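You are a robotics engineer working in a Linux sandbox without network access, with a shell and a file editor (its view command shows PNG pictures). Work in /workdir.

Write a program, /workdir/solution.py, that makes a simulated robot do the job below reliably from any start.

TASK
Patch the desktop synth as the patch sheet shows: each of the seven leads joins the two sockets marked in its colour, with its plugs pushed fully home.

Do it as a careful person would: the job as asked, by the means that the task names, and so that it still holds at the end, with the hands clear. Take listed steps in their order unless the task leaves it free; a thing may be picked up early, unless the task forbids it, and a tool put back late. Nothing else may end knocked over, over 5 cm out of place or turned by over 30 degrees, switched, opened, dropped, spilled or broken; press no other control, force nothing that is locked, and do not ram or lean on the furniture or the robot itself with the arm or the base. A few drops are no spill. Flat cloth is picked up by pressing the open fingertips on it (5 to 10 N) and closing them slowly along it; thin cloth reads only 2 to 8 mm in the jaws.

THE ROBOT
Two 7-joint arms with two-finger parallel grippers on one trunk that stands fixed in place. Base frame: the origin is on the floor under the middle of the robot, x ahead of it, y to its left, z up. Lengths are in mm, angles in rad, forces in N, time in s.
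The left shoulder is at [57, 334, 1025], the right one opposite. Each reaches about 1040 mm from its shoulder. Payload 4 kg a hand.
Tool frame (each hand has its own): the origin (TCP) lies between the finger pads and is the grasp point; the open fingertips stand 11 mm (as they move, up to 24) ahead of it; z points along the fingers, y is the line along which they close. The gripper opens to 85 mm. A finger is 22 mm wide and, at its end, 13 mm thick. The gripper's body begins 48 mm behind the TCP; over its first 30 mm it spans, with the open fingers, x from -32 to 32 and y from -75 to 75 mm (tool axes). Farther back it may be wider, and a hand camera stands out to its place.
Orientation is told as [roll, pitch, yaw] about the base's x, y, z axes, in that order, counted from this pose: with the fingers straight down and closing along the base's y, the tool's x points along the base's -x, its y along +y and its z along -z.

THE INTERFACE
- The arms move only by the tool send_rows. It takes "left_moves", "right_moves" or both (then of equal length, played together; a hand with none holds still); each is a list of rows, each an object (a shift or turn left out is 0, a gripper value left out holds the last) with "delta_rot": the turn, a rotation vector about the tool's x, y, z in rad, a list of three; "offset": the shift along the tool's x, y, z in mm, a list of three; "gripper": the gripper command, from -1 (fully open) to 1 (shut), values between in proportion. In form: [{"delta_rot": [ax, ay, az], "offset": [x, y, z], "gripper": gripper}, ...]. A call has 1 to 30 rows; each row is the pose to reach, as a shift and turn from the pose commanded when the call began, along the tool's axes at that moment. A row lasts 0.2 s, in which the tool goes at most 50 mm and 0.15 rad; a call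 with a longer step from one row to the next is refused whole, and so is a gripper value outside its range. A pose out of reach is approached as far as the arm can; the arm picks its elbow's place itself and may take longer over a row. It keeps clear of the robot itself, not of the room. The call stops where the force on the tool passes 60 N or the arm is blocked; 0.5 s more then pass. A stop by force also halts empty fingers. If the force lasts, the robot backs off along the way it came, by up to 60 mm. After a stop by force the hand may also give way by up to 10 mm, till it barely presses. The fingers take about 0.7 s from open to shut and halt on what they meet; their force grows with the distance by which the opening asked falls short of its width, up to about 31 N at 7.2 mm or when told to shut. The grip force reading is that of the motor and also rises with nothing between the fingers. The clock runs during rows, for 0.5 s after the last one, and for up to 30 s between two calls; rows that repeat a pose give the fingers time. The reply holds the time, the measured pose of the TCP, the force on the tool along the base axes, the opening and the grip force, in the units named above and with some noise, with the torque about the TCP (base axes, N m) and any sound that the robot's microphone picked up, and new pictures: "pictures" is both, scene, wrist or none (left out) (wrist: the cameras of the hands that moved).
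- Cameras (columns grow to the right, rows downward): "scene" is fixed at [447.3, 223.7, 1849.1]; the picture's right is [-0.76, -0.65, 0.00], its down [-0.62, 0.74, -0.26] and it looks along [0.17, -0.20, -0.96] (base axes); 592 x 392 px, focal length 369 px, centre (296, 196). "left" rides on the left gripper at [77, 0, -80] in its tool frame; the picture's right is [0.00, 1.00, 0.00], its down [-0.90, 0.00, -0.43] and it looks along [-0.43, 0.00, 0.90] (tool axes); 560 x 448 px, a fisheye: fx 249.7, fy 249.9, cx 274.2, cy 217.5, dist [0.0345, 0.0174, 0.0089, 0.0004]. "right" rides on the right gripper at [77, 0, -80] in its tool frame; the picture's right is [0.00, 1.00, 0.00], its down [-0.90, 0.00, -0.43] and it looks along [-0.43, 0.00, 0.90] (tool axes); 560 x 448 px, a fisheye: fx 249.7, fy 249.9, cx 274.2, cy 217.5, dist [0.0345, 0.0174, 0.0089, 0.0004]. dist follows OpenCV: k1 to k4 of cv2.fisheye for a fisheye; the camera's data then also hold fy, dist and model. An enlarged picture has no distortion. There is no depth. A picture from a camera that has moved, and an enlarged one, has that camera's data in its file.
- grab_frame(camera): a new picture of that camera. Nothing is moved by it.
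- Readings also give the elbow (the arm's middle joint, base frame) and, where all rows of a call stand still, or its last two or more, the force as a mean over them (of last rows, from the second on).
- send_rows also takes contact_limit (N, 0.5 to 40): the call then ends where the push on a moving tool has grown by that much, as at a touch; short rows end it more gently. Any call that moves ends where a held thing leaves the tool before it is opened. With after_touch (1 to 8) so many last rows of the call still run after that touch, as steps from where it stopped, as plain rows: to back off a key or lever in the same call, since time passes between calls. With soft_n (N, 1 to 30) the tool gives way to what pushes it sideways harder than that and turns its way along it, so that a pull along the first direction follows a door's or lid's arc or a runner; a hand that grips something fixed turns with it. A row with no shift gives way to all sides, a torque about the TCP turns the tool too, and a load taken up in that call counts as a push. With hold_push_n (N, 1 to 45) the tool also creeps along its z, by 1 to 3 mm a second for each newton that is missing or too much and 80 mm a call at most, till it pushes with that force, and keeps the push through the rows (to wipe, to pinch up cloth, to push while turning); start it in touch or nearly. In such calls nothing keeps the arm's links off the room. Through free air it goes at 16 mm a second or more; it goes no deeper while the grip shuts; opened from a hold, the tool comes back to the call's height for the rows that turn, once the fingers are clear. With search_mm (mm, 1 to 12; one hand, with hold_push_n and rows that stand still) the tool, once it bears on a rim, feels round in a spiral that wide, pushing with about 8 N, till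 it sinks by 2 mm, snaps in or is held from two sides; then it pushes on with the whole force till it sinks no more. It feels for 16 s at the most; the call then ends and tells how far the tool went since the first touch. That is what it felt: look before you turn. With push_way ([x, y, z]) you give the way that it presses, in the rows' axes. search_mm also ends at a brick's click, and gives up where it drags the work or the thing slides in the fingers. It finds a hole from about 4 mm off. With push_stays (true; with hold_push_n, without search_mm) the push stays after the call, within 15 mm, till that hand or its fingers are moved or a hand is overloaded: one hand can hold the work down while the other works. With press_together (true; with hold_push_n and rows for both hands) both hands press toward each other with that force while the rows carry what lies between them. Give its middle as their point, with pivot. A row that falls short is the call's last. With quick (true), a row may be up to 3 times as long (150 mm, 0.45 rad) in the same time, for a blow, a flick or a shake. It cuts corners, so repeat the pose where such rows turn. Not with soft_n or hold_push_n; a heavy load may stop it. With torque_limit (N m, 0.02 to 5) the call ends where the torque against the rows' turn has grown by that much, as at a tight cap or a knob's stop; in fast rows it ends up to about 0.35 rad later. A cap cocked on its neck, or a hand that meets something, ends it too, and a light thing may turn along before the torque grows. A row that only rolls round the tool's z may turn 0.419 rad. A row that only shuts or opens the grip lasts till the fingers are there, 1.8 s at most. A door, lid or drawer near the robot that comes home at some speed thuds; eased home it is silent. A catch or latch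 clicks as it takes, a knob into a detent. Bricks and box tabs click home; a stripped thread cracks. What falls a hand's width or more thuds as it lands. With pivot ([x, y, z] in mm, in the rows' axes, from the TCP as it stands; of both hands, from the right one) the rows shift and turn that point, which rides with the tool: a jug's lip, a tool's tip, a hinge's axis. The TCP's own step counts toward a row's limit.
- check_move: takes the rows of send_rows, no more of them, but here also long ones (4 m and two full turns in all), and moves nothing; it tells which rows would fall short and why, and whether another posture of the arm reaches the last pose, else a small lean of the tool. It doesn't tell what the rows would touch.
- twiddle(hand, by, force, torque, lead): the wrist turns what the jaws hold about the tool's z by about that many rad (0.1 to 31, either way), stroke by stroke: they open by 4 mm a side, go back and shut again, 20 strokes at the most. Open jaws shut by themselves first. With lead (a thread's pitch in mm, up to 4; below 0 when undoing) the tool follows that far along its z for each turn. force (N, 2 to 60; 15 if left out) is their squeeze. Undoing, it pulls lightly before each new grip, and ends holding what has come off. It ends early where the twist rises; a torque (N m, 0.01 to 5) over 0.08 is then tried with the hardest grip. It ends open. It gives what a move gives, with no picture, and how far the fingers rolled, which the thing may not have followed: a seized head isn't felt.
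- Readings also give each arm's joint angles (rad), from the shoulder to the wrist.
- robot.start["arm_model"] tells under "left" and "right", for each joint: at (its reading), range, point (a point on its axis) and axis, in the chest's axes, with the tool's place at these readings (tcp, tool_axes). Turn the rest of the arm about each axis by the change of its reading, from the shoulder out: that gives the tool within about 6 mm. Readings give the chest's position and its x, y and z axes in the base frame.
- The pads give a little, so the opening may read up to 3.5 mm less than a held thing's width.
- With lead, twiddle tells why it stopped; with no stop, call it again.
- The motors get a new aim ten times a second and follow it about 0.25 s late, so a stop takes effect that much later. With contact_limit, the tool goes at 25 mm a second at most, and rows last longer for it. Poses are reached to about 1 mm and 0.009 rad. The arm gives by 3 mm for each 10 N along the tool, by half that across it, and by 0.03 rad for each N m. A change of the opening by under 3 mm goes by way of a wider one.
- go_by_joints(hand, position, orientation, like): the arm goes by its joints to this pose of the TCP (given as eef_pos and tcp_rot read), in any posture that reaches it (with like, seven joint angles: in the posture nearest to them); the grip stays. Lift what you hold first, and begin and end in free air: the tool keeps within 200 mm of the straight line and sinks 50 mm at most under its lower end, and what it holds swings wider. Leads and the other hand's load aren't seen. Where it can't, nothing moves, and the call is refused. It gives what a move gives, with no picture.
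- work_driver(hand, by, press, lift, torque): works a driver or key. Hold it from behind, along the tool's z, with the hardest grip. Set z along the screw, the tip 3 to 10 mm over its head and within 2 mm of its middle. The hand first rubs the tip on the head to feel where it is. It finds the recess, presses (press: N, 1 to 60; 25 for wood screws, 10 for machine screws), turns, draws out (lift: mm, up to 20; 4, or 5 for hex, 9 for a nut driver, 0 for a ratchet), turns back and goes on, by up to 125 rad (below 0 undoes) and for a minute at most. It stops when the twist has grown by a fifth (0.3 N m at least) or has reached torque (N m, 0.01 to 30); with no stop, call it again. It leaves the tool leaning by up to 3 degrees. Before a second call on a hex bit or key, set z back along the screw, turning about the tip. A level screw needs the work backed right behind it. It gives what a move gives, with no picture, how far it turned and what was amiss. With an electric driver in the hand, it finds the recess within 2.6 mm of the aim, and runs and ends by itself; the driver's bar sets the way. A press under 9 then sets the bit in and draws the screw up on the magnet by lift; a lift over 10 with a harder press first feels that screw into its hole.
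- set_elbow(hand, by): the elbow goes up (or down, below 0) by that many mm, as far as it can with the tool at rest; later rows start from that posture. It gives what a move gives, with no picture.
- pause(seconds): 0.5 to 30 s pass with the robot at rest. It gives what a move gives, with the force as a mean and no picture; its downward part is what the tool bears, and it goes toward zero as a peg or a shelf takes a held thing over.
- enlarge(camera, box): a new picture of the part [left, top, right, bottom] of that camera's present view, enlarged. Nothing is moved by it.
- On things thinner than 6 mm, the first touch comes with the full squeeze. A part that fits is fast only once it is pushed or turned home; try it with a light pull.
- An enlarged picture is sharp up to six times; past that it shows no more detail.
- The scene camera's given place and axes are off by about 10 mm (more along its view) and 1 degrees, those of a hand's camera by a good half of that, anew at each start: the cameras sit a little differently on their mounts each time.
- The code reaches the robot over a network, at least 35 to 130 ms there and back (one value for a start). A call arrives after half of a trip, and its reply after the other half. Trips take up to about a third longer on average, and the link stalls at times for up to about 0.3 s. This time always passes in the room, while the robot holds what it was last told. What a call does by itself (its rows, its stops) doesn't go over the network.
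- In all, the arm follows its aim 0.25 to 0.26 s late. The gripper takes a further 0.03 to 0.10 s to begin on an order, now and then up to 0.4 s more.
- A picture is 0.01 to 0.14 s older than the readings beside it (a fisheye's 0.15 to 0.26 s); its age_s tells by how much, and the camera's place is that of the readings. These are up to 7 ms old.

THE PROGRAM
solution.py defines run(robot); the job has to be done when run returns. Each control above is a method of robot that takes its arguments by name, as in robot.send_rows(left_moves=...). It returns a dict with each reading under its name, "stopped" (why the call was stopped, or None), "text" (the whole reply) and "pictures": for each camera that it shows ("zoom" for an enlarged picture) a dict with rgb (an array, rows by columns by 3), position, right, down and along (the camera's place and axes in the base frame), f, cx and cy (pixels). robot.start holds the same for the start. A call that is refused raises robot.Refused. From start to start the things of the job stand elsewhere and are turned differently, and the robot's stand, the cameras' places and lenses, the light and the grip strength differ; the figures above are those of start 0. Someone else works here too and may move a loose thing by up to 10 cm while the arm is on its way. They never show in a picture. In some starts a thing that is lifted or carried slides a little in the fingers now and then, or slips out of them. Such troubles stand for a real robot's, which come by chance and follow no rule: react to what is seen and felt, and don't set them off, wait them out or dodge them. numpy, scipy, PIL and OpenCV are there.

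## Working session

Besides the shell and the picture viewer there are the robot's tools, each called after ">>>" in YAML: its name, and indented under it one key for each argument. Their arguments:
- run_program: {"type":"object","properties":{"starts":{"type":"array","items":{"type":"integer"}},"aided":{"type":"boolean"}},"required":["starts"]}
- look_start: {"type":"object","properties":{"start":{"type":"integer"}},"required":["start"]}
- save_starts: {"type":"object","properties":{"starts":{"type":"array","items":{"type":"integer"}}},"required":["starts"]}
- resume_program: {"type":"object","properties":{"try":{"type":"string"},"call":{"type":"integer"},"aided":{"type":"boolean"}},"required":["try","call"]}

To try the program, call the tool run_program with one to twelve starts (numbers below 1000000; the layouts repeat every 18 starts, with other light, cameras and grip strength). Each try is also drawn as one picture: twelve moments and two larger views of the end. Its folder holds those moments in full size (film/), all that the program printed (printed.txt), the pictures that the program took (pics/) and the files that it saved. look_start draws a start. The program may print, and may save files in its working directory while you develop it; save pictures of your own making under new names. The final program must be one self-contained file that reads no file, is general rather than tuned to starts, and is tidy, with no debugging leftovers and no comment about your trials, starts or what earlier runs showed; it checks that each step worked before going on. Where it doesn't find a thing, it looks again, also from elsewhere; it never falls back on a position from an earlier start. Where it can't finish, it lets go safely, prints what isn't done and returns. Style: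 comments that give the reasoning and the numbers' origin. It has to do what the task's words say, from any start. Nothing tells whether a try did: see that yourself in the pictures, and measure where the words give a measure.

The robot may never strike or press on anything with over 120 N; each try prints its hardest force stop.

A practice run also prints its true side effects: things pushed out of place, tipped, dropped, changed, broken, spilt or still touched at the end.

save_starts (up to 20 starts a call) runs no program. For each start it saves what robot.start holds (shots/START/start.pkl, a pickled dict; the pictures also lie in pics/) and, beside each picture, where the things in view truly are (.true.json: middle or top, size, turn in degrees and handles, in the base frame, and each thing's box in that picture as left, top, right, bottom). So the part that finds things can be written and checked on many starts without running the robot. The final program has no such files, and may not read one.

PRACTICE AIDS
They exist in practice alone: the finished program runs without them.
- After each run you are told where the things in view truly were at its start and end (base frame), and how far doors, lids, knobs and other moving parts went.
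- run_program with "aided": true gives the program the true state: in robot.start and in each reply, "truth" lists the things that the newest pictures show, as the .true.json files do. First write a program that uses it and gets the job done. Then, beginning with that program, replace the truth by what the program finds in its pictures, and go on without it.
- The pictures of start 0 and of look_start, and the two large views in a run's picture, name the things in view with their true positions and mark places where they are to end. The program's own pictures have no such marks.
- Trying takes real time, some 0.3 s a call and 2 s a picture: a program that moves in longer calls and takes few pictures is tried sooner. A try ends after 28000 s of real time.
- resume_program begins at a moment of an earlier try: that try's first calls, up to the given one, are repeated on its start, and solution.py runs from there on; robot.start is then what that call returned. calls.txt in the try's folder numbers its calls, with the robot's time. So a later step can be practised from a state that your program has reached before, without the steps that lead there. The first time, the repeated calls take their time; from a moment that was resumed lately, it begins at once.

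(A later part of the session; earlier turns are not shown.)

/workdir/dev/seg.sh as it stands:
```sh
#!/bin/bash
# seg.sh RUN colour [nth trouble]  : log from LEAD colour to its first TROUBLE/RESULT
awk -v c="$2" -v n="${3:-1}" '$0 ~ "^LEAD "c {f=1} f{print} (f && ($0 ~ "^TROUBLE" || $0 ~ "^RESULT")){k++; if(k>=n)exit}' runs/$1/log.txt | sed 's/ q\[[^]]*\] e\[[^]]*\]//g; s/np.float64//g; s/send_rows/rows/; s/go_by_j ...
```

```bash
cd /workdir; cat dev/p3_view.py dev/p4_plug.py
```

```text
# --------------------------------------------------------------------------- pictures

# A hand camera's nominal place and axes (columns: right, down, along) in the tool frame.
CAMERA_AT = np.array([77.0, 0.0, -80.0])
CAMERA_AXES = np.array([[0, -0.9024, -0.4309], [1, 0, 0], [0, -0.4309, 0.9024]])


class Mount:
    """What has been learnt about one camera: how it really sits, and its colour cast."""

    def __init__(self):
        self.error = np.zeros(6)           # shift (mm) and turn (1/100 rad) in the camera's axes
        self.cast = np.zeros(2)            # what a grey thing reads in `chroma`


class View:
    """One picture with its camera; pixel middles are at whole numbers."""

    def __init__(self, data, mount):
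        self.rgb, self.mount, self.colours = data["rgb"], mount, {}
        self.given_at = np.asarray(data["position"], float)
        self.given_axes = Rotation.from_matrix(
            np.column_stack([data["right"], data["down"], data["along"]])).as_matrix()
        self.f = np.array([data["f"], data.get("fy", data["f"])])
        self.centre = np.array([data["cx"], data["cy"]]) - 0.5
        self.dist = data.get("dist")
        self.update()

    def update(self):
        self.at = self.given_at + self.given_axes @ self.mount.error[:3]
        self.axes = self.given_axes @ turn(self.mount.error[3:] / 100)

    def tool_pose(self):
        R = self.given_axes @ Rotation.from_matrix(CAMERA_AXES).as_matrix().T
        return self.given_at - R @ CAMERA_AT, R

    def project(self, P):
        d = (np.asarray(P, float) - self.at) @ self.axes
        if self.dist is None:
            return self.centre + self.f * d[..., :2] / np.maximum(d[..., 2:], 1e-3)
        angle = np.arctan2(np.hypot(d[..., :1], d[..., 1:2]), d[..., 2:])
        bent = angle * (1 + sum(k * angle ** (2 * i + 2) for i, k in enumerate(self.dist)))
        return self.centre + self.f * bent * unit(d[..., :2])

    def rays(self, uv):
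        """Lines of sight of an enlarged (undistorted) picture."""
        xy = (np.asarray(uv, float) - self.centre) / self.f
        return unit(np.concatenate([xy, np.ones_like(xy[..., :1])], -1)) @ self.axes.T

    def on_level(self, uv, z):
        d = self.rays(uv)
        return self.at + d * (z - self.at[2]) / d[..., 2:]

    def sees(self, P, border=2):
        uv = self.project(P)
        return np.all((uv > border) & (uv < np.array(self.rgb.shape[1::-1]) - 1 - border), -1)

    def sample(self, image, P):
        """Values of `image` (laid out like the picture) at a 2-D array of points."""
        uv = np.clip(self.project(P), -10, 1e4).astype(np.float32)
        return cv2.remap(image, uv[..., 0], uv[..., 1], cv2.INTER_LINEAR)

    def log_grey(self):
        return np.log(self.rgb.astype(np.float32).mean(-1) + 12)


def level_grid(x0, x1, y0, y1, z, step):
    x, y = np.meshgrid(np.arange(x0, x1, step), np.arange(y0, y1, step), indexing="ij")
    return np.stack([x, y, np.full_like(x, z, dtype=float)], -1)


def camera_pose(target, distance, R, above=0.0):
    """TCP from which the camera has `target` that far away, `above` rad over its axis."""
    sight = R @ CAMERA_AXES @ [0, -np.sin(above), np.cos(above)]
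    return np.asarray(target, float) - distance * sight - R @ CAMERA_AT


# --------------------------------------------------------------------------- the sockets

def find_sockets(view, z, region, scales, seated):
    """Best match of the 2 x 8 grid of bright rings, with the plugs that are `seated` in it:
    (score from 0 to 1, the synth's pose, the 16 places)."""
    points = level_grid(*region, z, 1.0)
    grey = view.sample(view.log_grey(), points)
    radius = np.hypot(*np.mgrid[-11:12, -11:12])
    ring = np.clip(np.minimum(radius - 3.2, 8.6 - radius), 0, 1).astype(np.float32)
    match = cv2.matchTemplate(np.pad(grey, 11, mode="edge"), ring, cv2.TM_CCOEFF_NORMED)
    match = np.clip(np.nan_to_num(match), 0, 1) ** 2 * view.sees(points, 8)
    maps = {None: cv2.GaussianBlur(cv2.dilate(match, np.ones((3, 3))), (0, 0), 1.0)}
    for colour in set(seated.values()):    # a plug's colour begins just over the ring and reaches up from it
        below, foot, top = (cv2.blur(view.sample(colour_map(view, colour), points + height * UP), (7, 7))
                            for height in (-6, 2, 28))
        maps[colour] = 0.7 * (1 - below) * foot * top
    (rows, cols), pad = match.shape, 180
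    padded, best = [np.pad(maps[seated.get(k)], pad) for k in range(16)], (-1.0, None, None)
    for yaw, scale in itertools.product(np.radians(np.arange(-30, 31)), scales):
        steps = np.round(socket_grid(np.array([0, 0, 0, yaw]), scale)[:, :2]).astype(int) + pad
        total = sum(image[a:a + rows:2, b:b + cols:2] for image, (a, b) in zip(padded, steps)) / 16
        if total.max() > best[0]:
            i, j = np.unravel_index(total.argmax(), total.shape)
            pose = np.r_[points[2 * i, 2 * j], yaw]
            best = (total.max(), pose, socket_grid(pose, scale))
    return best


def ring_pixel(view, grey, guess):
    """Middle of the socket ring near `guess`, from its outer edge; None if it is hidden."""
    angles = np.arange(40) * np.pi / 20
    spokes = np.column_stack([np.cos(angles), np.sin(angles), np.zeros(40)])
    terms = np.column_stack([spokes[:, :2], np.ones(40)])
    middle = np.array(guess, float)
    for near, far in ((5, 12), (6, 10.5), (6.5, 10)):
        radii = np.arange(near, far, 0.125)
        points = middle + spokes[:, None] * radii[:, None]
        if not view.sees(points).all():
            return None
        fall = -ndimage.gaussian_filter1d(view.sample(grey, points), 4, order=1, mode="nearest")
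        peak = fall.argmax(1)
        weight = np.clip(fall.max(1) / 0.02, 0, 1) * (peak > 0) * (peak < len(radii) - 1)
        if (weight > 0.5).sum() < 26:
            return None
        w = weight
        for _ in range(4):
            fit = np.linalg.lstsq(terms * w[:, None], radii[peak] * w, rcond=None)[0]
            miss = radii[peak] - terms @ fit
            w = weight / np.hypot(1, miss / 0.3)
        middle[:2] += fit[:2]
    return view.project(middle) if np.median(abs(miss)) < 0.3 and 7.3 < fit[2] < 8.9 else None


def ring_pixels(view, guesses):
    grey = view.log_grey()
    found = {i: ring_pixel(view, grey, guess) for i, guess in enumerate(guesses)}
    return {i: uv for i, uv in found.items() if uv is not None}


def adjust(sightings, synth, mounts):
    """Fit the synth's pose and the cameras' mounting errors to all sightings of rings."""
    # Priors: a mount is off by some 6 mm and 0.01 rad; a ring is measured to 0.3 mm, but the
    # rings of one picture share the error of the arm's pose, so they count for less.
    prior = np.tile([0.12, 0.12, 0.12, 0.7, 0.7, 0.7], len(mounts))

    def misses(x):
        for k, mount in enumerate(mounts):
            mount.error = x[4 + 6 * k:10 + 6 * k].copy()
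        grid, out = socket_grid(x[:4]), [x[4:] * prior]
        for view, rings in sightings:
            view.update()
            seen = view.on_level(list(rings.values()), x[2])
            out.append((seen - grid[list(rings)])[:, :2].ravel())
        return np.concatenate(out)

    start = np.concatenate([synth] + [mount.error for mount in mounts])
    x = least_squares(misses, start, loss="soft_l1", f_scale=0.6).x
    return x[:4], np.sqrt(np.mean(misses(x)[len(prior):] ** 2))


# --------------------------------------------------------------------------- colours

# Each colour as a line from pale (with a highlight on it) to deep, in log(R/G), log(G/B).
# The desk's wood is the reference that takes a camera's colour cast out.
WOOD = np.array([0.22, 0.26])
TINTS = {"red": ((0.55, 0.03), (1.4, 0.0)), "yellow": ((0.12, 0.70), (0.2, 2.2)),
         "white": ((0.02, 0.02), (-0.04, -0.08)), "green": ((-0.42, 0.34), (-1.2, 0.75)),
         "blue": ((-0.16, -0.38), (-0.7, -0.9)), "orange": ((0.47, 0.56), (0.68, 1.25)),
         "purple": ((0.25, -0.45), (0.65, -1.15)), "wood": ((0.17, 0.20), (0.30, 0.35))}
COLOURS = [name for name in TINTS if name != "wood"]


def chroma(rgb):
    logs = np.log(np.asarray(rgb, np.float32) + 6)
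    return logs[..., :2] - logs[..., 1:]


def colour_cast(view, desk_points):
    tint = chroma(view.sample(view.rgb, desk_points))[view.sees(desk_points)]
    return np.median(tint[tint.min(1) > 0.08], axis=0) - WOOD


def tint_gaps(tint):
    """Distance from each entry of TINTS, stacked along a new first axis."""
    gaps = []
    for pale, deep in np.float32(list(TINTS.values())):
        line = deep - pale
        share = np.clip((tint - pale) @ line / (line @ line), 0, 1)
        gaps.append(np.linalg.norm(tint - pale - share[..., None] * line, axis=-1))
    return np.array(gaps)


def colour_map(view, colour):
    """For each pixel, from 0 to 1: how surely it has this colour."""
    if not view.colours:
        smooth = cv2.GaussianBlur(view.rgb.astype(np.float32), (0, 0), 1.0)
        gaps = tint_gaps(chroma(smooth) - view.mount.cast.astype(np.float32))
        weights = np.exp((gaps.min(0) - gaps) / 0.04)
        view.colours = dict(zip(TINTS, weights / weights.sum(0)))
        # White is a grey that is brighter than the wood around it.
        grey = np.log(smooth.mean(-1) + 12)
        wood = view.colours["wood"] + 1e-4
        around = cv2.blur(grey * wood, (151, 151)) / cv2.blur(wood, (151, 151))
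        view.colours["grey"] = view.colours["white"]
        view.colours["white"] = view.colours["grey"] * np.clip((grey - around + 0.2) / 0.3, 0, 1)
    return view.colours[colour]


# --------------------------------------------------------------------------- plugs

# A plug along its axis, from the shoulder that meets the socket: the pin's tip, and where the
# metal collar, the barrel and the conical strain relief end.
TIP, COLLAR, BARREL, RELIEF = 30.0, -4.0, -36.0, -46.0
MIDDLE = (COLLAR + BARREL) / 2
PIN_RADIUS, BARREL_RADIUS = 3.1, 7.0


class Plug:
    def __init__(self, at, way, score=0.0):
        self.at, self.way, self.score = np.array(at, float), unit(way), score

    def point(self, s):
        return self.at + np.multiply.outer(s, self.way)

    def box(self, margin):
        return np.concatenate([corners(self.point(s), margin, margin, margin) for s in (TIP, RELIEF)])

    def moved(self, R, shift=0.0):
        return Plug(R @ self.at + shift, R @ self.way, self.score)

    def pointed(self, way):
        """The plug turned to this direction about the middle of its barrel."""
        return Plug(self.point(MIDDLE) - MIDDLE * unit(way), way, self.score)


def across(eye, at, way):
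    """Unit vectors square to a plug: sideways in the picture, and toward the camera."""
    side = unit(np.cross(way, eye - at))
    return side, np.cross(side, way)


def plug_pattern(colour):
    """Sample points (along, sideways, toward the camera) with weights: the barrel and the start
    of the cable have the colour; what lies beside them and ahead of the barrel has not."""
    rows = []
    for along, sideways, radius, weight in (
            (np.arange(-34, -5, 4.0), (-5.2, -2, 2, 5.2), BARREL_RADIUS, 0.8),
            ((-40, -44, -49, -54), (-1, 1), 2.5, 0.2),
            (np.arange(-34, -5, 4.0), (-9.5, 9.5), 0, -0.7),
            ((-43, -47, -51), (-6.5, 6.5), 0, -0.35),
            ((4, 8, 12, 18), (-6, 6), 0, -0.35),
            ((36, 39, 42) if colour == "white" else (-2, 8, 12), (-1.5, 1.5), 7 if colour != "white" else 0, -0.3)):
        cells = list(itertools.product(along, sideways))
        rows += [(s, t, np.sqrt(max(radius ** 2 - t * t, 0)) if s < 0 else 0, weight / len(cells))
                 for s, t in cells]
    return np.array(rows)[:, :3], np.array(rows)[:, 3]


def pattern_scores(view, colour, middles, ways):
    """How well plugs with these barrel middles and directions match, up to 1."""
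    local, weights = plug_pattern(colour)
    local = local - [MIDDLE, 0, 0]
    axes = np.stack([ways, *across(view.at, middles, ways)], 1)
    return view.sample(colour_map(view, colour), middles[:, None] + local @ axes) @ weights


def find_plugs(view, colour, origin, normal, ways, allowed=None, depths=(0.0,)):
    """Plugs of one colour, best first. Their barrels are looked for in the plane through `origin`
    (or `depths` off it), pointing one of the `ways`; `allowed` tells which places may hold one."""
    share = colour_map(view, colour)
    scale = view.f[0] / np.linalg.norm(origin - view.at)           # pixels to the mm
    thick = ndimage.distance_transform_edt(cv2.GaussianBlur(share, (0, 0), 0.8 * scale) > 0.45)
    rows, cols = np.nonzero(thick[::2, ::2] > 2.0 * scale)
    thick, rays = thick[2 * rows, 2 * cols], view.rays(2 * np.column_stack([cols, rows]))
    reach = (origin - view.at) @ normal / (rays @ normal)
    places, thick = view.at + rays * reach[:, None], thick * reach / view.f[0]
    keep = (reach > 0) & (thick > 3.4) & (thick < 13)             # wider than a cable, no broad thing
    if allowed is not None:
        keep &= allowed(places)
    places, thick, plugs = places[keep], thick[keep], []
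    first, second = np.linalg.svd([normal])[2][1:]
    for _ in range(60):
        if not len(places):
            break
        seed = places[abs(thick - BARREL_RADIUS).argmin()]
        far = np.linalg.norm(places - seed, axis=1) > 11
        places, thick = places[far], thick[far]
        middle, options = seed, np.array(ways)
        for step, shifts in ((4.0, depths), (1.6, (0.0,)), (0.7, (0.0,))):
            middles = np.array([middle + step * (a * first + b * second) + c * unit(middle - view.at)
                                for a in range(-2, 3) for b in range(-2, 3) for c in shifts])
            scores = pattern_scores(view, colour, np.repeat(middles, len(options), 0),
                                    np.tile(options, (len(middles), 1)))
            off_plane = np.repeat(abs((middles - origin) @ normal), len(options))
            i, j = divmod((scores - 0.001 * off_plane).argmax(), len(options))     # ties go to the plane
            middle, way = middles[i], options[j]
            options = np.array([turn(k * step * 0.015 * normal) @ way for k in range(-2, 3)])
            if scores.max() < 0.2:
                break
        plugs.append(Plug(middle - way * MIDDLE, way, scores.max()))
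    best = []
    for plug in sorted(plugs, key=lambda plug: -plug.score):
        barrel = view.project(plug.point([-32, -20, -8]))[:, None]
        if plug.score > 0.35 and all(np.linalg.norm(barrel - view.project(
                other.point(np.arange(RELIEF, 0, 4))), axis=-1).min() > 8 * scale for other in best):
            best.append(plug)
    return best


def white_way_round(view, plug):
    """A bright pin looks like a white cable, but it ends while the cable goes on."""
    middle = plug.point(BARREL / 2)
    spokes = turn(np.radians(np.arange(-45, 46, 1.5))[:, None] * UP) @ plug.way
    reach = np.array([[38], [43], [48]])[..., None] * spokes - BARREL / 2 * plug.way
    ahead, behind = (view.sample(colour_map(view, "white"), middle + sign * reach - 3 * UP).max(1).mean()
                     for sign in (1, -1))
    return Plug(plug.point(BARREL), -plug.way, plug.score) if ahead > behind + 0.25 else plug


def plug_edges(eye, at, way):
    """A plug's edges as seen from `eye`: rows of points, and the direction across each edge."""
    side, toward = across(eye, at, way)
    sight, gap = unit(eye - at), (eye - at) @ toward
    steps, points, normals = np.linspace(0, 1, 7)[:, None], [], []
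    for a, b, radius in ((-34, -27, BARREL_RADIUS), (-25, -18, BARREL_RADIUS), (-14, -11, BARREL_RADIUS),
                         (-10, -8, BARREL_RADIUS), (-7, -5, BARREL_RADIUS), (7, 16, PIN_RADIUS),
                         (17, 26, PIN_RADIUS), (-45, -41, 3.25 + 0.55 * steps)):
        lean = np.mean(radius) / max(gap, 20)
        for sign in (-1, 1):
            rim = radius * (sign * np.sqrt(1 - lean ** 2) * side + lean * toward)
            points.append(at + (a + (b - a) * steps) * way + rim)
            normals.append(sign * side)
    along = unit(way - sight * (sight @ way))
    # The barrel's end is told by its outline beside the relief: the far rim if seen from behind.
    rear = np.sign((eye - at) @ way - BARREL) * toward
    for s, radius, depth, angles in (
            (COLLAR, BARREL_RADIUS, toward, (steps - 0.5) * 1.4),
            (BARREL, BARREL_RADIUS, rear, np.sign(steps - 0.45) * 0.8 + (steps - 0.5) * 0.3),
            (TIP - PIN_RADIUS, PIN_RADIUS, along, (steps - 0.5) * 1.4)):
        points.append(at + s * way + radius * (np.sin(angles) * side + np.cos(angles) * depth))
        normals.append(along)
    return np.array(points), np.array(normals)


def behind_fingers(eye, pose, points):
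    """Which points the closed fingers of a hand at `pose` hide or shade, seen from `eye`."""
    p, R = pose
    eye, rays = (eye - p) @ R, (points - eye) @ R + 1e-9
    hidden = False
    for finger in ([[-12, 6.3, -60], [12, 21, 24]], [[-12, -21, -60], [12, -6.3, 24]]):
        shares = np.sort([(corner - eye) / rays for corner in finger], axis=0)
        hidden = hidden | (shares[0].max(-1) < np.minimum(shares[1].min(-1), 1))
    return hidden


def soften(misses):
    return np.sign(misses) * np.sqrt(np.log1p(misses ** 2))


def fit_plug(view, guess, prior, hidden=None):
    """Refine a plug's pose on its edges. `prior(at, way)` gives further misses, each divided by its
    spread; `hidden(points)` tells what cannot be seen. The score is the share of the edges that fit."""
    first, second = np.linalg.svd([guess.way])[2][1:]
    image = view.rgb.astype(np.float32)

    def pose(x):
        return guess.at + x[:3], unit(guess.way + (x[3] * first + x[4] * second) / 30)

    def edge_misses(x):
        uv = view.project(plug_edges(view.at, *pose(x))[0]).mean(1)
        return np.sum(uv * direction, 1) - wanted

    x = np.zeros(5)
    for reach in (2.2, 1.2, 0.7, 0.5):
        offsets = np.arange(-2 * reach - 0.6, 2 * reach + 0.61, 0.1)
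        points, normals = plug_edges(view.at, *pose(x))
        strips = points[:, :, None] + offsets[:, None] * normals[:, None, None]
        profile = view.sample(image, strips.reshape(-1, len(offsets), 3)).reshape(strips.shape).mean(1)
        slope = np.linalg.norm(ndimage.gaussian_filter1d(profile, 2.0, axis=1, order=1, mode="nearest"), axis=-1)
        peak = np.clip((slope * np.exp(-0.5 * (offsets / reach) ** 2)).argmax(1), 3, len(offsets) - 4)
        near = peak[:, None] + np.arange(-3, 4)
        power = np.take_along_axis(slope, near, 1)
        share = power - power.min(1, keepdims=True) + 1e-6
        middle = view.project(points).mean(1)
        step = view.project(points + normals[:, None]).mean(1) - middle
        direction = step / np.sum(step ** 2, 1, keepdims=True)             # pixels to mm across the edge
        wanted = np.sum(middle * direction, 1) + np.sum(offsets[near] * share, 1) / share.sum(1)
        shown = view.sees(points).all(1) & (True if hidden is None else hidden(points).mean(1) < 0.2)
        weight = np.clip(power.max(1) / 4, 0, 1) * shown
        wide = max(1.5, 5 * reach - 2)     # an edge that is far off is another thing's and counts little
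        x = least_squares(lambda x: np.r_[prior(*pose(x)), wide * soften(weight * edge_misses(x) / 0.1 / wide)], x).x
    plug = Plug(*pose(x), np.sum(np.sqrt(weight) * (abs(edge_misses(x)) < 0.24)) / max(shown.sum(), 7))
    plug.misses, plug.weights = edge_misses(x), weight  # log
    return plug
```

```bash
cd /workdir; dev/seg.sh 014_start130 purple 1 230 | tail -32
```

```text
  rings [[0.07, -0.812], [0.306, -0.907], [0.01, -0.971]] [0.747, 0.965, 0.456, 0.524, 0.997, 0.0]
  in hand left [17.6, -0.0, 36.6] 38 -> [([0.446, -0.069, 0.64], 0.49), ([1.7, -2.5, 0.5], 0.69)] 
#322 rows t=730.5 {'contact_limit': 8} | l [660.9, -188.2, 870.9] F[-1.0, 0.2, 0.2] w14.0
#323 rows t=731.4  | l [660.2, -189.1, 871.9] F[0.5, 0.1, -0.8] w14.0
#324 rows t=733.6 {'contact_limit': 7} | l [661.1, -189.6, 854.7] F[1.2, -0.5, 3.4] w14.0
  entered -1 0 [0.8, -0.5, 18.8] [1.2, -0.5, 3.4]
#325 rows t=736.5 {'contact_limit': 22} | l [661.0, -190.0, 835.9] F[-5.8, 3.0, 17.4] w14.0 heard: snap
  pushed left purple [0.963, -0.912, 0.084] [-5.8, 3.0, 17.4] snap True pitch 38 heading -46
#326 rows t=738.3  | l [660.8, -190.2, 835.7] F[0.1, -2.2, 0.3] w24.3
#327 rows t=740.7 {'contact_limit': 7} | l [644.6, -172.6, 856.1] F[0.2, -0.5, -0.3] w24.3
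#328 rows t=746.2 {'contact_limit': 5} | l [600.6, -130.7, 959.9] F[-0.1, 0.0, -0.1] w24.3
#329 joints t=750.0  | l [480.0, 201.3, 1060.3] F[-0.8, -0.6, -0.6] w24.3
#330 rows t=753.5 {'contact_limit': 5} | r [707.2, -283.9, 943.6] F[0.8, -0.2, -0.2] w13.9
  rings [[-0.673, -0.49]] [0.692, 0.984, 0.887, 0.0]
  in hand right [17.5, 0.0, 36.3] 38 -> [([-0.137, -0.005, -0.313], 0.8), ([2.3, -3.0, -0.3], 0.68)] 
#332 rows t=758.6 {'contact_limit': 8} | r [705.8, -282.8, 869.4] F[-0.3, 0.1, 0.5] w13.9
#333 rows t=759.4  | r [705.7, -284.1, 869.4] F[0.8, 0.2, 1.1] w13.9
#334 rows t=761.2 {'contact_limit': 7} | r [705.7, -284.1, 865.1] F[-1.0, 0.0, 0.3] w13.9 stopped in row 6 (right hand): the force on the tool changed by as much as was asked; the commanded pose now lies on the row's line, as far 
  entered -1 0 [-0.6, -0.5, 31.1] [-1.0, 0.0, 0.3]
#335 rows t=762.0  | r [705.8, -284.5, 868.6] F[-0.3, 0.6, -0.3] w13.9
#336 rows t=762.9  | r [703.3, -286.2, 869.5] F[0.0, 0.4, 0.1] w13.9
#337 rows t=765.1 {'contact_limit': 7} | r [703.2, -287.4, 851.9] F[0.5, -2.6, 1.3] w13.9
  entered -4 0 [-2.9, -4.1, 17.9] [0.5, -2.6, 1.3]
#338 rows t=768.2 {'contact_limit': 22} | r [703.1, -287.5, 835.3] F[-0.7, -1.5, 3.8] w13.9 stopped in row 11 (right hand): the force on the tool changed by as much as was asked; the commanded pose now lies on the row's line, as f
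  pushed right purple [-2.9, -4.0, 1.4] [-0.7, -1.5, 3.8] snap False pitch 38 heading 45
#339 rows t=769.2  | r [702.4, -285.9, 834.0] F[-0.2, -0.2, 0.7] w23.5
  standing purple -0.0 [1.0, -1.0, -3.5] [([-0.192, 0.328, -1.232], 0.35), ([0.7, -0.7, -3.4], 0.39)] 
#341 rows t=771.1 {'contact_limit': 12} | r [706.0, -283.3, 843.0] F[0.2, 0.0, -0.8] w23.5
#342 rows t=772.0 {'contact_limit': 12} | r [706.4, -285.0, 843.0] F[0.0, 0.0, -0.6] w23.5
#343 rows t=773.2  | r [706.0, -284.6, 843.0] F[-0.3, 0.0, 0.0] w0.0
#344 rows t=774.3  | r [706.0, -284.7, 843.1] F[0.7, 0.0, 0.6] w24.3
TROUBLE purple the right jaws closed to 0.0 mm, not on a barrel t 774.3
```

```bash
cd /workdir; python dev/pl.py runs/014_start130 | tr '\n' ' ' | grep -o -E "[^ ]* ?#?3(2[0-9]|3[0-9]|4[0-9]|5[0-9])[^0-9][^#]{0,40}" | head -20; cat dev/pl.py; cat dev/mont.py
```

```text
#282=327(r) 
#285=330(l) 
#288=333(l) 
#298=344(r) 
#300=346(r) 
#302=348(r) 
#304=350(r) 
#311=357(l) 
#313=359(l) 
#317=363(l) #321=368(l) 
#331=378(r) #340=388(r) 
#352=400(l) 
# list pictures of a run with their call numbers
import sys,glob,re
d=sys.argv[1]; L=[l for l in open(d+'/log.txt') if re.match(r'#\d+ (enlarge|grab_frame)',l)]
F=[f for f in sorted(glob.glob(d+'/pics/*.png'),key=lambda f:int(f.split('/')[-1].split('_')[0])) if '/000_' not in f]
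print(' '.join('%s=%s(%s)'%(l.split()[0],f.split('/')[-1].split('_')[0],re.search(r"'camera': '(.)",l).group(1)) for l,f in zip(L,F)))
import sys,cv2,numpy as np
# mont.py out cols scale files...
out,cols,sc=sys.argv[1],int(sys.argv[2]),float(sys.argv[3])
ims=[]
for f in sys.argv[4:]:
    i=cv2.imread(f); i=cv2.resize(i,None,fx=sc,fy=sc,interpolation=cv2.INTER_AREA if sc<1 else cv2.INTER_CUBIC)
    i=np.clip(255*(i/255.)**0.8,0,255).astype(np.uint8)
    cv2.putText(i,f.split('/')[-1][:-4],(3,14),0,0.5,(0,255,255),1); ims.append(i)
H=max(i.shape[0] for i in ims); W=max(i.shape[1] for i in ims)
rows=(len(ims)+cols-1)//cols
o=np.zeros((rows*H,cols*W,3),np.uint8)
for k,i in enumerate(ims): o[k//cols*H:k//cols*H+i.shape[0],k%cols*W:k%cols*W+i.shape[1]]=i
cv2.imwrite(out,o)
```

```bash
cd /workdir; R=runs/014_start130; python dev/pl.py $R | tr ' ' '\n' | grep -E "#3[2-6]"; 
```

```text
#32=041(r)
#35=045(l)
#321=368(l)
#331=378(r)
#340=388(r)
#352=400(l)
#363=412(r)
#365=414(r)
#367=416(r)
#369=419(r)
```

```bash
cd /workdir; R=runs/014_start130; ls $R/pics | grep -E "^(368|378|388|400|412)_"; python dev/mont.py v/a.png 2 0.9 $R/pics/378_*.png $R/pics/388_*.png $R/pics/400_*.png $R/pics/412_*.png
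```

```text
368_zoom.json
368_zoom.png
378_zoom.json
378_zoom.png
388_zoom.json
388_zoom.png
400_zoom.json
400_zoom.png
412_zoom.json
412_zoom.png
```

View /workdir/v/a.png

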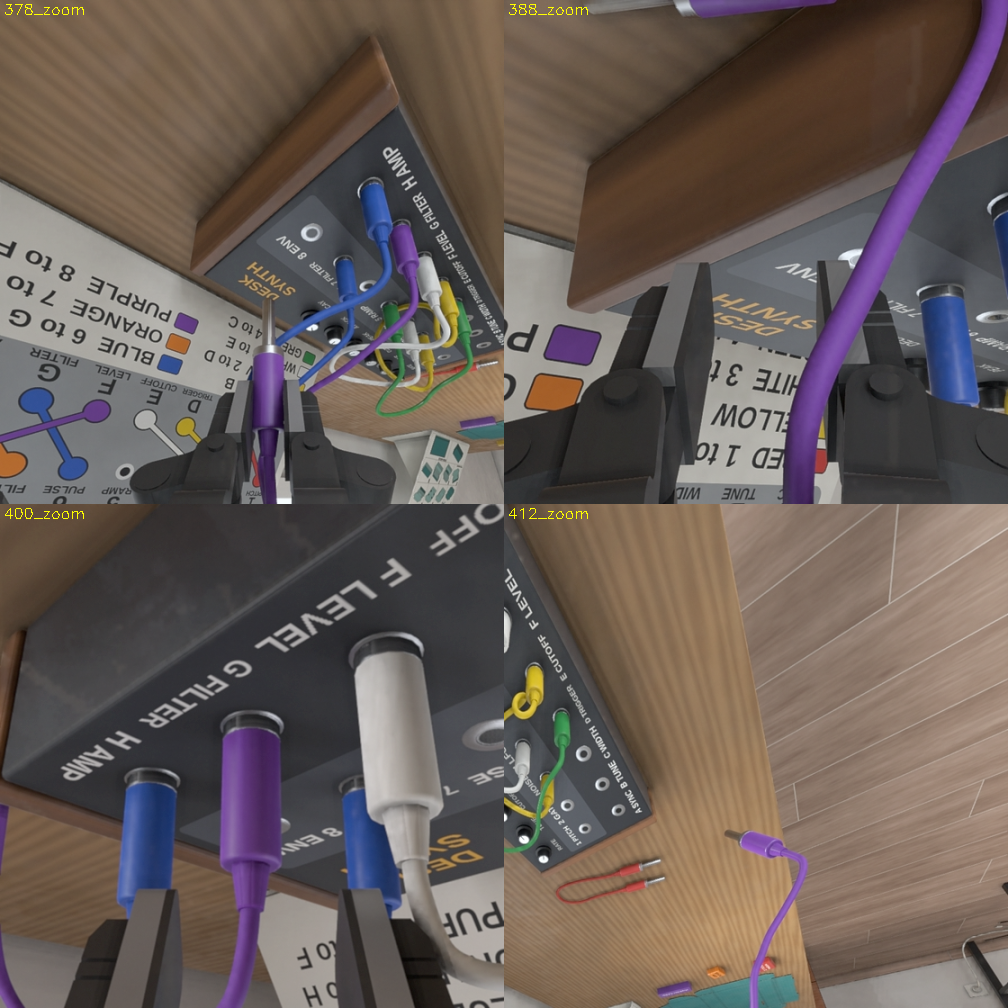

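```bash
cd /workdir; for s in 127 128 130 131 133 142; do echo == $s; grep -E "^synth|synth check" runs/014_start$s/log.txt | cut -c1-130; done; ls runs/014_start130
```

```text
== 127
synth [704.415, -150.119, 794.15, -0.038] 0.43 wall -669.1191274284332 {'red': [0, 9], 'yellow': [1, 11], 'white': [2, 12], 'green
  synth check right 0.79 16 [0.455, 0.083, 0.0, -0.0] 0.5
  synth check right 0.66 12 [0.526, 0.074, 0.0, -0.0] 0.5
  synth check right 0.61 10 [0.636, -0.146, 0.0, 0.0] 0.7
  synth check right 0.6 9 [-0.248, -0.142, 0.0, 0.0] 0.3
  synth check right 0.59 7 [0.302, -0.303, 0.0, 0.001] 0.5
  synth check right 0.56 6 [-0.175, 1.09, 0.0, -0.0] 1.1
  synth check right 0.53 4 [0.403, -0.615, 0.0, 0.001] 0.9
  synth check right 0.46 2 [0.351, 0.668, 0.0, 0.0] 0.8
  synth check right 0.5 1 [-1.293, -0.288, 0.0, -0.01] 2.8
  synth check right 0.49 1 [-1.1, 0.048, 0.0, -0.011] 2.7
  synth check right 0.5 2 [0.031, -0.022, 0.0, -0.001] 0.1
  synth check right 0.53 1 [-1.144, 0.116, 0.0, -0.011] 2.7
== 128
synth [696.365, -4.25, 794.129, 0.054] 0.42 wall -519.2504598127827 {'red': [0, 9], 'yellow': [1, 11], 'white': [2, 12], 'green': 
  synth check right 0.74 16 [0.8, 2.4, 0.0, -0.0] 2.6
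  synth check right 0.52 11 [0.4, 2.5, 0.0, 0.0] 2.5
  synth check right 0.51 11 [0.5, 2.5, 0.0, -0.0] 2.6
  synth check right 0.52 11 [0.4, 2.2, 0.0, -0.0] 2.3
  synth check right 0.51 10 [0.4, 2.1, 0.0, -0.0] 2.2
  synth check right 0.47 7 [-0.4, 1.6, 0.0, -0.0] 1.7
  synth check right 0.45 5 [0.3, 2.2, 0.0, 0.0] 2.2
  synth check right 0.43 3 [0.3, 2.0, 0.0, 0.0] 2.0
  synth check right 0.38 1 [-0.8, 1.9, 0.0, -0.0] 2.5
== 130
synth [693.457, -97.292, 794.7, -0.021] 0.23 wall -616.2916810476368 {'red': [0, 9], 'yellow': [1, 11], 'white': [2, 12], 'green':
  synth check right 0.64 14 [0.2, -39.2, 0.0, -0.0] 39.3
  synth check right 0.57 11 [-0.16, -0.288, 0.0, 0.001] 0.4
  synth check right 0.51 8 [-0.746, -0.129, 0.0, 0.001] 0.9
  synth check right 0.5 7 [1.7, -1.0, 0.0, -0.0] 3.0
  synth check right 0.47 5 [-2.1, 0.7, 0.0, 0.0] 3.3
  synth check right 0.5 6 [-1.7, 2.1, 0.0, -0.0] 4.0
  synth check right 0.46 3 [-0.597, -0.597, 0.0, -0.001] 0.9
  synth check right 0.44 2 [-0.836, -0.852, 0.0, -0.001] 1.3
  synth check right 0.36 2 [-0.64, -1.197, 0.0, -0.009] 2.4
== 131
synth [699.958, 7.075, 794.062, -0.065] 0.41 wall -519.9245157067987 {'red': [0, 9], 'yellow': [1, 11], 'white': [2, 12], 'green':
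  synth check left 0.67 16 [-1.455, -1.285, 0.0, 0.0] 2.0
  synth check left 0.55 12 [-1.7, -0.1, 0.0, 0.0] 1.7
  synth check left 0.49 10 [-2.2, -0.5, 0.0, -0.0] 2.3
  synth check left 0.46 8 [-0.984, -1.286, 0.0, -0.0] 1.6
  synth check left 0.46 7 [-2.2, -0.3, 0.0, -0.0] 2.3
  synth check left 0.44 5 [-1.27, -0.544, 0.0, 0.0] 1.4
  synth check left 0.39 2 [-1.8, -0.6, 0.0, -0.0] 1.9
  synth check left 0.41 2 [-2.2, -0.3, 0.0, -0.0] 2.4
  synth check left 0.56 3 [-2.2, -0.9, 0.0, -0.0] 2.5
== 133
synth [697.209, 54.948, 794.206, -0.063] 0.31 wall -468.052157223581 {'red': [0, 9], 'yellow': [1, 11], 'white': [2, 12], 'green':
  synth check left 0.63 16 [0.7, 2.2, 0.0, -0.0] 2.4
  synth check left 0.62 13 [0.6, 2.0, 0.0, -0.0] 2.1
  synth check left 0.59 10 [1.063, 1.368, 0.0, -0.001] 1.8
  synth check left 0.58 8 [3.9, 2.4, 0.0, 0.0] 5.5
  synth check right 0.42 7 [-3.8, -1.4, 0.0, -0.0] 5.3
  synth check left 0.54 5 [0.775, 0.405, 0.0, 0.001] 1.0
  synth check left 0.52 4 [1.099, 0.528, 0.0, 0.001] 1.4
  synth check left 0.53 2 [1.273, 0.084, 0.0, 0.002] 1.5
  synth check left 0.5 1 [2.3, 0.1, 0.0, 0.0] 3.9
== 142
synth [715.34, 53.044, 794.081, 0.054] 0.58 wall -465.95579573453296 {'red': [0, 9], 'yellow': [1, 11], 'white': [2, 12], 'green':
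  synth check left 0.58 13 [0.4, -2.3, 0.0, -0.0] 2.3
  synth check left 0.46 9 [-2.6, 1.6, 0.0, -0.0] 3.5
  synth check left 0.39 7 [3.3, -3.2, 0.0, 0.0] 5.0
  synth check left 0.38 6 [0.234, -0.139, 0.0, -0.001] 0.4
  synth check left 0.32 4 [-0.503, 0.263, 0.0, -0.001] 0.6
  synth check left 0.34 2 [-0.6, -0.402, 0.0, 0.001] 0.8
  synth check left 0.31 1 [-0.32, 0.237, 0.0, -0.002] 0.6
calls.pkl
calls.txt
film
film.png
log.txt
pics
printed.txt
solution.py
```

View /workdir/runs/014_start130/film.png

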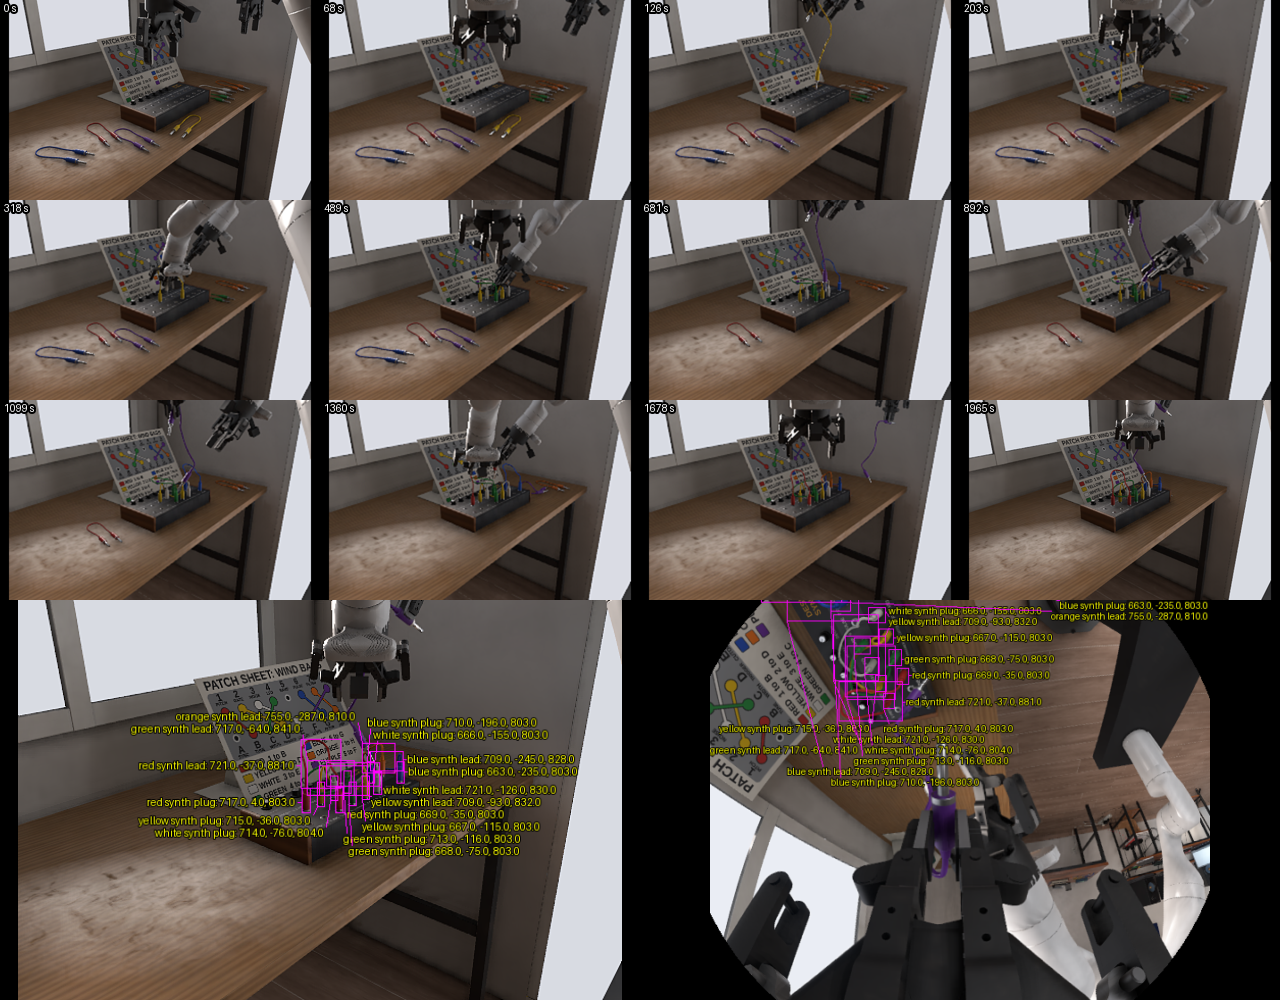

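```bash
cd /workdir; R=runs/014_start130; dev/seg.sh 014_start130 yellow 1 200 | head -8;  python dev/pl.py $R | tr ' ' '\n' | head -24 | tr '\n' ' '; python dev/pl.py runs/014_start142 | tr ' ' '\n' | head -24 | tr '\n' ' '; grep -B2 "synth check" runs/014_start142/log.txt | grep enlarge | cut -c1-100
```

```text
LEAD yellow {'left': 1, 'right': 11} t 91.0
#38 joints t=98.3  | l [479.6, 221.2, 1059.5] F[0.2, -0.1, 0.1] w85.3
  synth check right 0.64 14 [0.2, -39.2, 0.0, -0.0] 39.3
SYNTH MOVED
#40 joints t=102.6  | l [576.5, 8.1, 961.6] F[-0.2, -0.3, -0.7] w85.3
#42 rows t=104.6  | l [576.5, 8.3, 962.1] F[-1.0, -0.3, 0.6] w36.3
#43 joints t=106.3  | l [552.6, 12.8, 884.2] F[0.0, -0.2, 1.2] w36.3
#45 rows t=109.3  | l [551.3, 13.3, 787.4] F[0.2, 0.7, -0.2] w36.3
#4=007(r) #6=009(r) #7=010(r) #9=013(r) #11=015(r) #13=018(r) #16=022(l) #17=023(l) #19=025(l) #21=028(l) #23=030(l) #26=034(r) #28=037(r) #29=038(r) #31=040(r) #32=041(r) #35=045(l) #37=048(l) #39=051(r) #41=053(l) #44=057(l) #52=068(r) #54=070(r) #56=073(r) #2=003(r) #4=005(r) #5=006(r) #7=009(r) #9=011(r) #11=014(r) #14=019(l) #15=020(l) #17=022(l) #19=025(l) #21=027(l) #24=031(r) #26=034(r) #27=035(r) #29=037(r) #30=038(r) #33=042(l) #35=045(l) #37=048(l) #39=050(r) #43=056(l) #51=066(r) #53=068(r) #55=070(r) #37 enlarge t= {'camera': 'left', 'box': [135, 160, 368, 309]}
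#106 enlarge t= {'camera': 'left', 'box': [136, 159, 368, 308]}
#174 enlarge t= {'camera': 'left', 'box': [135, 157, 368, 307]}
#242 enlarge t= {'camera': 'left', 'box': [136, 159, 368, 307]}
#413 enlarge t= {'camera': 'left', 'box': [136, 159, 369, 307]}
#482 enlarge t= {'camera': 'left', 'box': [137, 159, 369, 308]}
#547 enlarge t= {'camera': 'left', 'box': [137, 159, 369, 308]}
```

```bash
cd /workdir; R=runs/014_start130; python dev/pl.py runs/014_start142 | tr ' ' '\n' | grep -E "#(37|174|413)="; python dev/mont.py v/a.png 2 0.9 $R/pics/051_*.png runs/014_start142/pics/048_*.png $(python dev/pl.py runs/014_start142 | tr ' ' '\n' | grep -E "#(174|413)=" | sed 's/.*=\([0-9]*\).*/runs\/014_start142\/pics\/\1_zoom.png/')
```

```text
#37=048(l)
#174=207(l)
#413=461(l)
```

View /workdir/v/a.png

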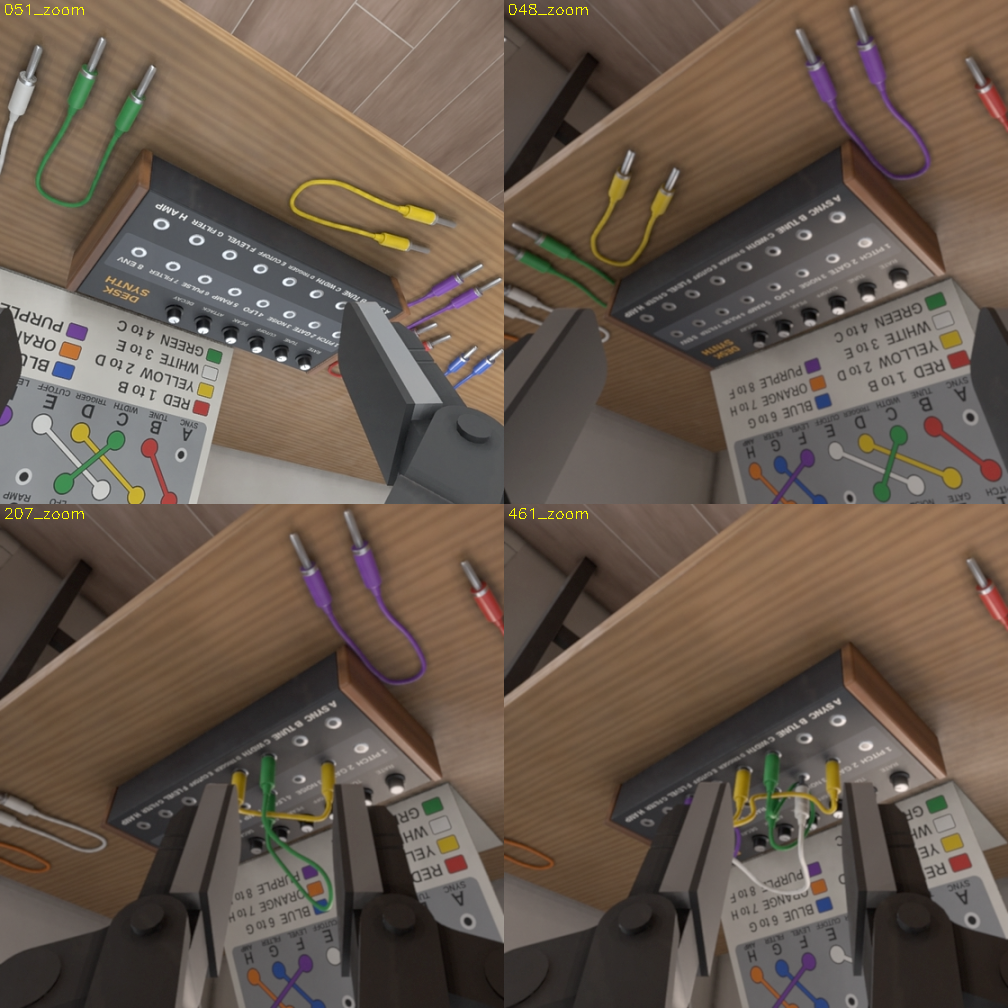

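```bash
cd /workdir; R=runs/014_start131; sed -n 1,200p $R/log.txt | grep -E "scan|wall|^lying|^mounts" | cut -c1-220; dev/seg.sh 014_start131 orange 2 200 | head -40; python dev/pl.py $R | tr ' ' '\n' | head -20 | tr '\n' ' '
```

```text
  wall -520.9245157067987
  scan red [([635.2, 306.5, 746.1], [-0.94, 0.342], 0.91)]
  scan white [([608.8, -346.3, 746.1], [-1.0, 0.012], 1.0), ([608.7, -302.1, 746.1], [-0.999, 0.036], 1.0)]
  scan green [([625.3, -254.7, 746.1], [-0.997, 0.078], 1.0), ([628.9, -210.9, 746.1], [-0.997, 0.078], 1.0)]
  scan orange [([586.0, -436.0, 746.1], [-0.995, -0.096], 1.0)]
  scan purple [([592.0, 261.8, 746.1], [-1.0, 0.024], 0.98), ([590.8, 216.9, 746.1], [-1.0, 0.012], 0.97)]
  wall -524.9245157067987
  scan white [([609.8, -345.2, 746.1], [-0.999, 0.036], 1.0), ([610.3, -300.2, 746.1], [-0.998, 0.06], 0.99)]
  scan green [([625.9, -254.6, 746.1], [-0.997, 0.078], 1.0), ([629.4, -210.6, 746.1], [-0.997, 0.078], 1.0)]
  scan orange [([588.3, -436.3, 746.1], [-0.996, -0.084], 1.0), ([591.0, -479.9, 746.1], [-0.996, -0.09], 1.0)]
  scan red [([647.3, 346.1, 746.1], [-0.948, 0.319], 1.0), ([633.1, 305.1, 746.1], [-0.94, 0.342], 1.0)]
  scan yellow [([556.8, 114.9, 746.1], [0.0, 1.0], 0.93), ([600.6, 114.7, 746.1], [0.0, 1.0], 0.82)]
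  scan white [([610.4, -305.1, 746.1], [-1.0, 0.0], 0.99)]
  scan green [([663.1, -259.9, 746.1], [0.995, -0.102], 0.79)]
  scan purple [([589.5, 260.3, 746.1], [-1.0, 0.024], 1.0), ([589.2, 215.9, 746.1], [-1.0, 0.0], 1.0)]
  scan red [([632.0, 306.1, 746.1], [-0.94, 0.342], 1.0), ([645.7, 347.0, 746.1], [-0.948, 0.319], 1.0)]
  scan blue [([605.5, 453.4, 746.1], [-0.905, -0.426], 1.0), ([624.4, 413.7, 746.1], [-0.903, -0.431], 1.0)]
  scan purple [([588.9, 217.4, 746.1], [-1.0, 0.024], 1.0), ([588.7, 260.9, 746.1], [-1.0, 0.0], 1.0)]
synth [699.958, 7.075, 794.062, -0.065] 0.41 wall -519.9245157067987 {'red': [0, 9], 'yellow': [1, 11], 'white': [2, 12], 'green': [3, 10], 'blue': [5, 14], 'orange': [6, 15], 'purple': [7, 13]}
mounts [([-1.53, 3.17, 2.3, 0.48, 0.25, 0.18], [-0.003, 0.032]), ([-3.46, -6.42, -11.92, -0.55, 0.65, 0.66], [-0.011, 0.028])]
lying {'red': 2, 'white': 2, 'green': 2, 'orange': 2, 'purple': 2, 'yellow': 2, 'blue': 2}
LEAD orange {'left': 6, 'right': 15} t 899.5
#421 joints t=904.6  | l [480.3, 273.6, 1059.7] F[0.5, 0.5, -0.4] w23.9
  synth check left 0.39 2 [-1.8, -0.6, 0.0, -0.0] 1.9
#423 rows t=907.2  | r [479.8, -266.0, 1059.7] F[0.2, 0.1, -0.3] w85.2
#424 joints t=910.5  | r [626.1, -346.8, 1044.1] F[-0.1, 0.1, 0.4] w85.2
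#425 grab_frame t= {'camera': 'right'}
  wall -524.9245157067987
  scan orange [([587.4, -436.7, 746.1], [-0.996, -0.09], 1.0), ([591.8, -479.9, 746.1], [-0.996, -0.084], 1.0)]
#427 joints t=913.0  | r [566.2, -125.0, 1044.1] F[-0.4, -0.1, -1.0] w85.2
#428 grab_frame t= {'camera': 'right'}
  wall -516.9245157067987
#430 joints t=917.4  | r [480.3, -266.1, 1059.8] F[0.5, 0.9, 0.1] w85.2
#431 joints t=920.8  | l [563.9, 167.1, 1043.7] F[0.0, 1.3, -0.3] w23.9
#433 joints t=923.4  | l [624.4, 399.5, 1044.1] F[1.3, 0.1, -0.5] w23.9
#435 joints t=926.4  | l [653.3, 623.6, 1043.7] F[-0.1, -0.4, -0.2] w23.9
TROUBLE orange the orange lead was not found t 926.4
#438 joints t=933.5  | l [480.3, 273.4, 1060.2] F[-0.1, -0.7, -0.7] w23.9
#439 joints t=937.0  | r [566.2, -125.7, 1044.4] F[0.0, -0.2, -0.3] w85.2
#440 grab_frame t= {'camera': 'right'}
  wall -520.9245157067987
#442 joints t=941.1  | r [480.2, -266.5, 1059.9] F[-0.1, -0.6, -0.3] w85.2
#443 joints t=944.5  | l [563.7, 167.2, 1044.2] F[-0.4, -0.3, -0.8] w23.9
#445 joints t=948.3  | l [480.4, 273.5, 1060.1] F[-0.2, 0.2, 0.7] w23.9
#446 joints t=951.6  | r [626.0, -346.6, 1044.0] F[0.3, 0.5, 0.4] w85.2
#447 grab_frame t= {'camera': 'right'}
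  wall -524.9245157067987
  scan orange [([587.9, -436.5, 746.1], [-0.995, -0.096], 1.0), ([591.3, -479.8, 746.1], [-0.996, -0.084], 1.0)]
#449 joints t=955.8  | r [479.3, -266.1, 1059.8] F[0.1, -0.2, -0.5] w85.2
#450 joints t=959.1  | l [624.4, 399.8, 1043.6] F[-0.3, 0.4, 0.1] w23.9
#452 joints t=961.7  | l [653.0, 623.6, 1043.9] F[1.4, -0.4, -1.1] w23.9
TROUBLE orange the orange lead was not found t 961.7
#4=007(r) #6=009(r) #7=010(r) #9=013(r) #11=015(r) #13=018(r) #16=022(l) #17=023(l) #19=025(l) #21=028(l) #23=030(l) #26=034(r) #28=037(r) #29=038(r) #31=040(r) #32=041(r) #35=045(l) #37=048(l) #39=051(l) #41=053(l) 
```

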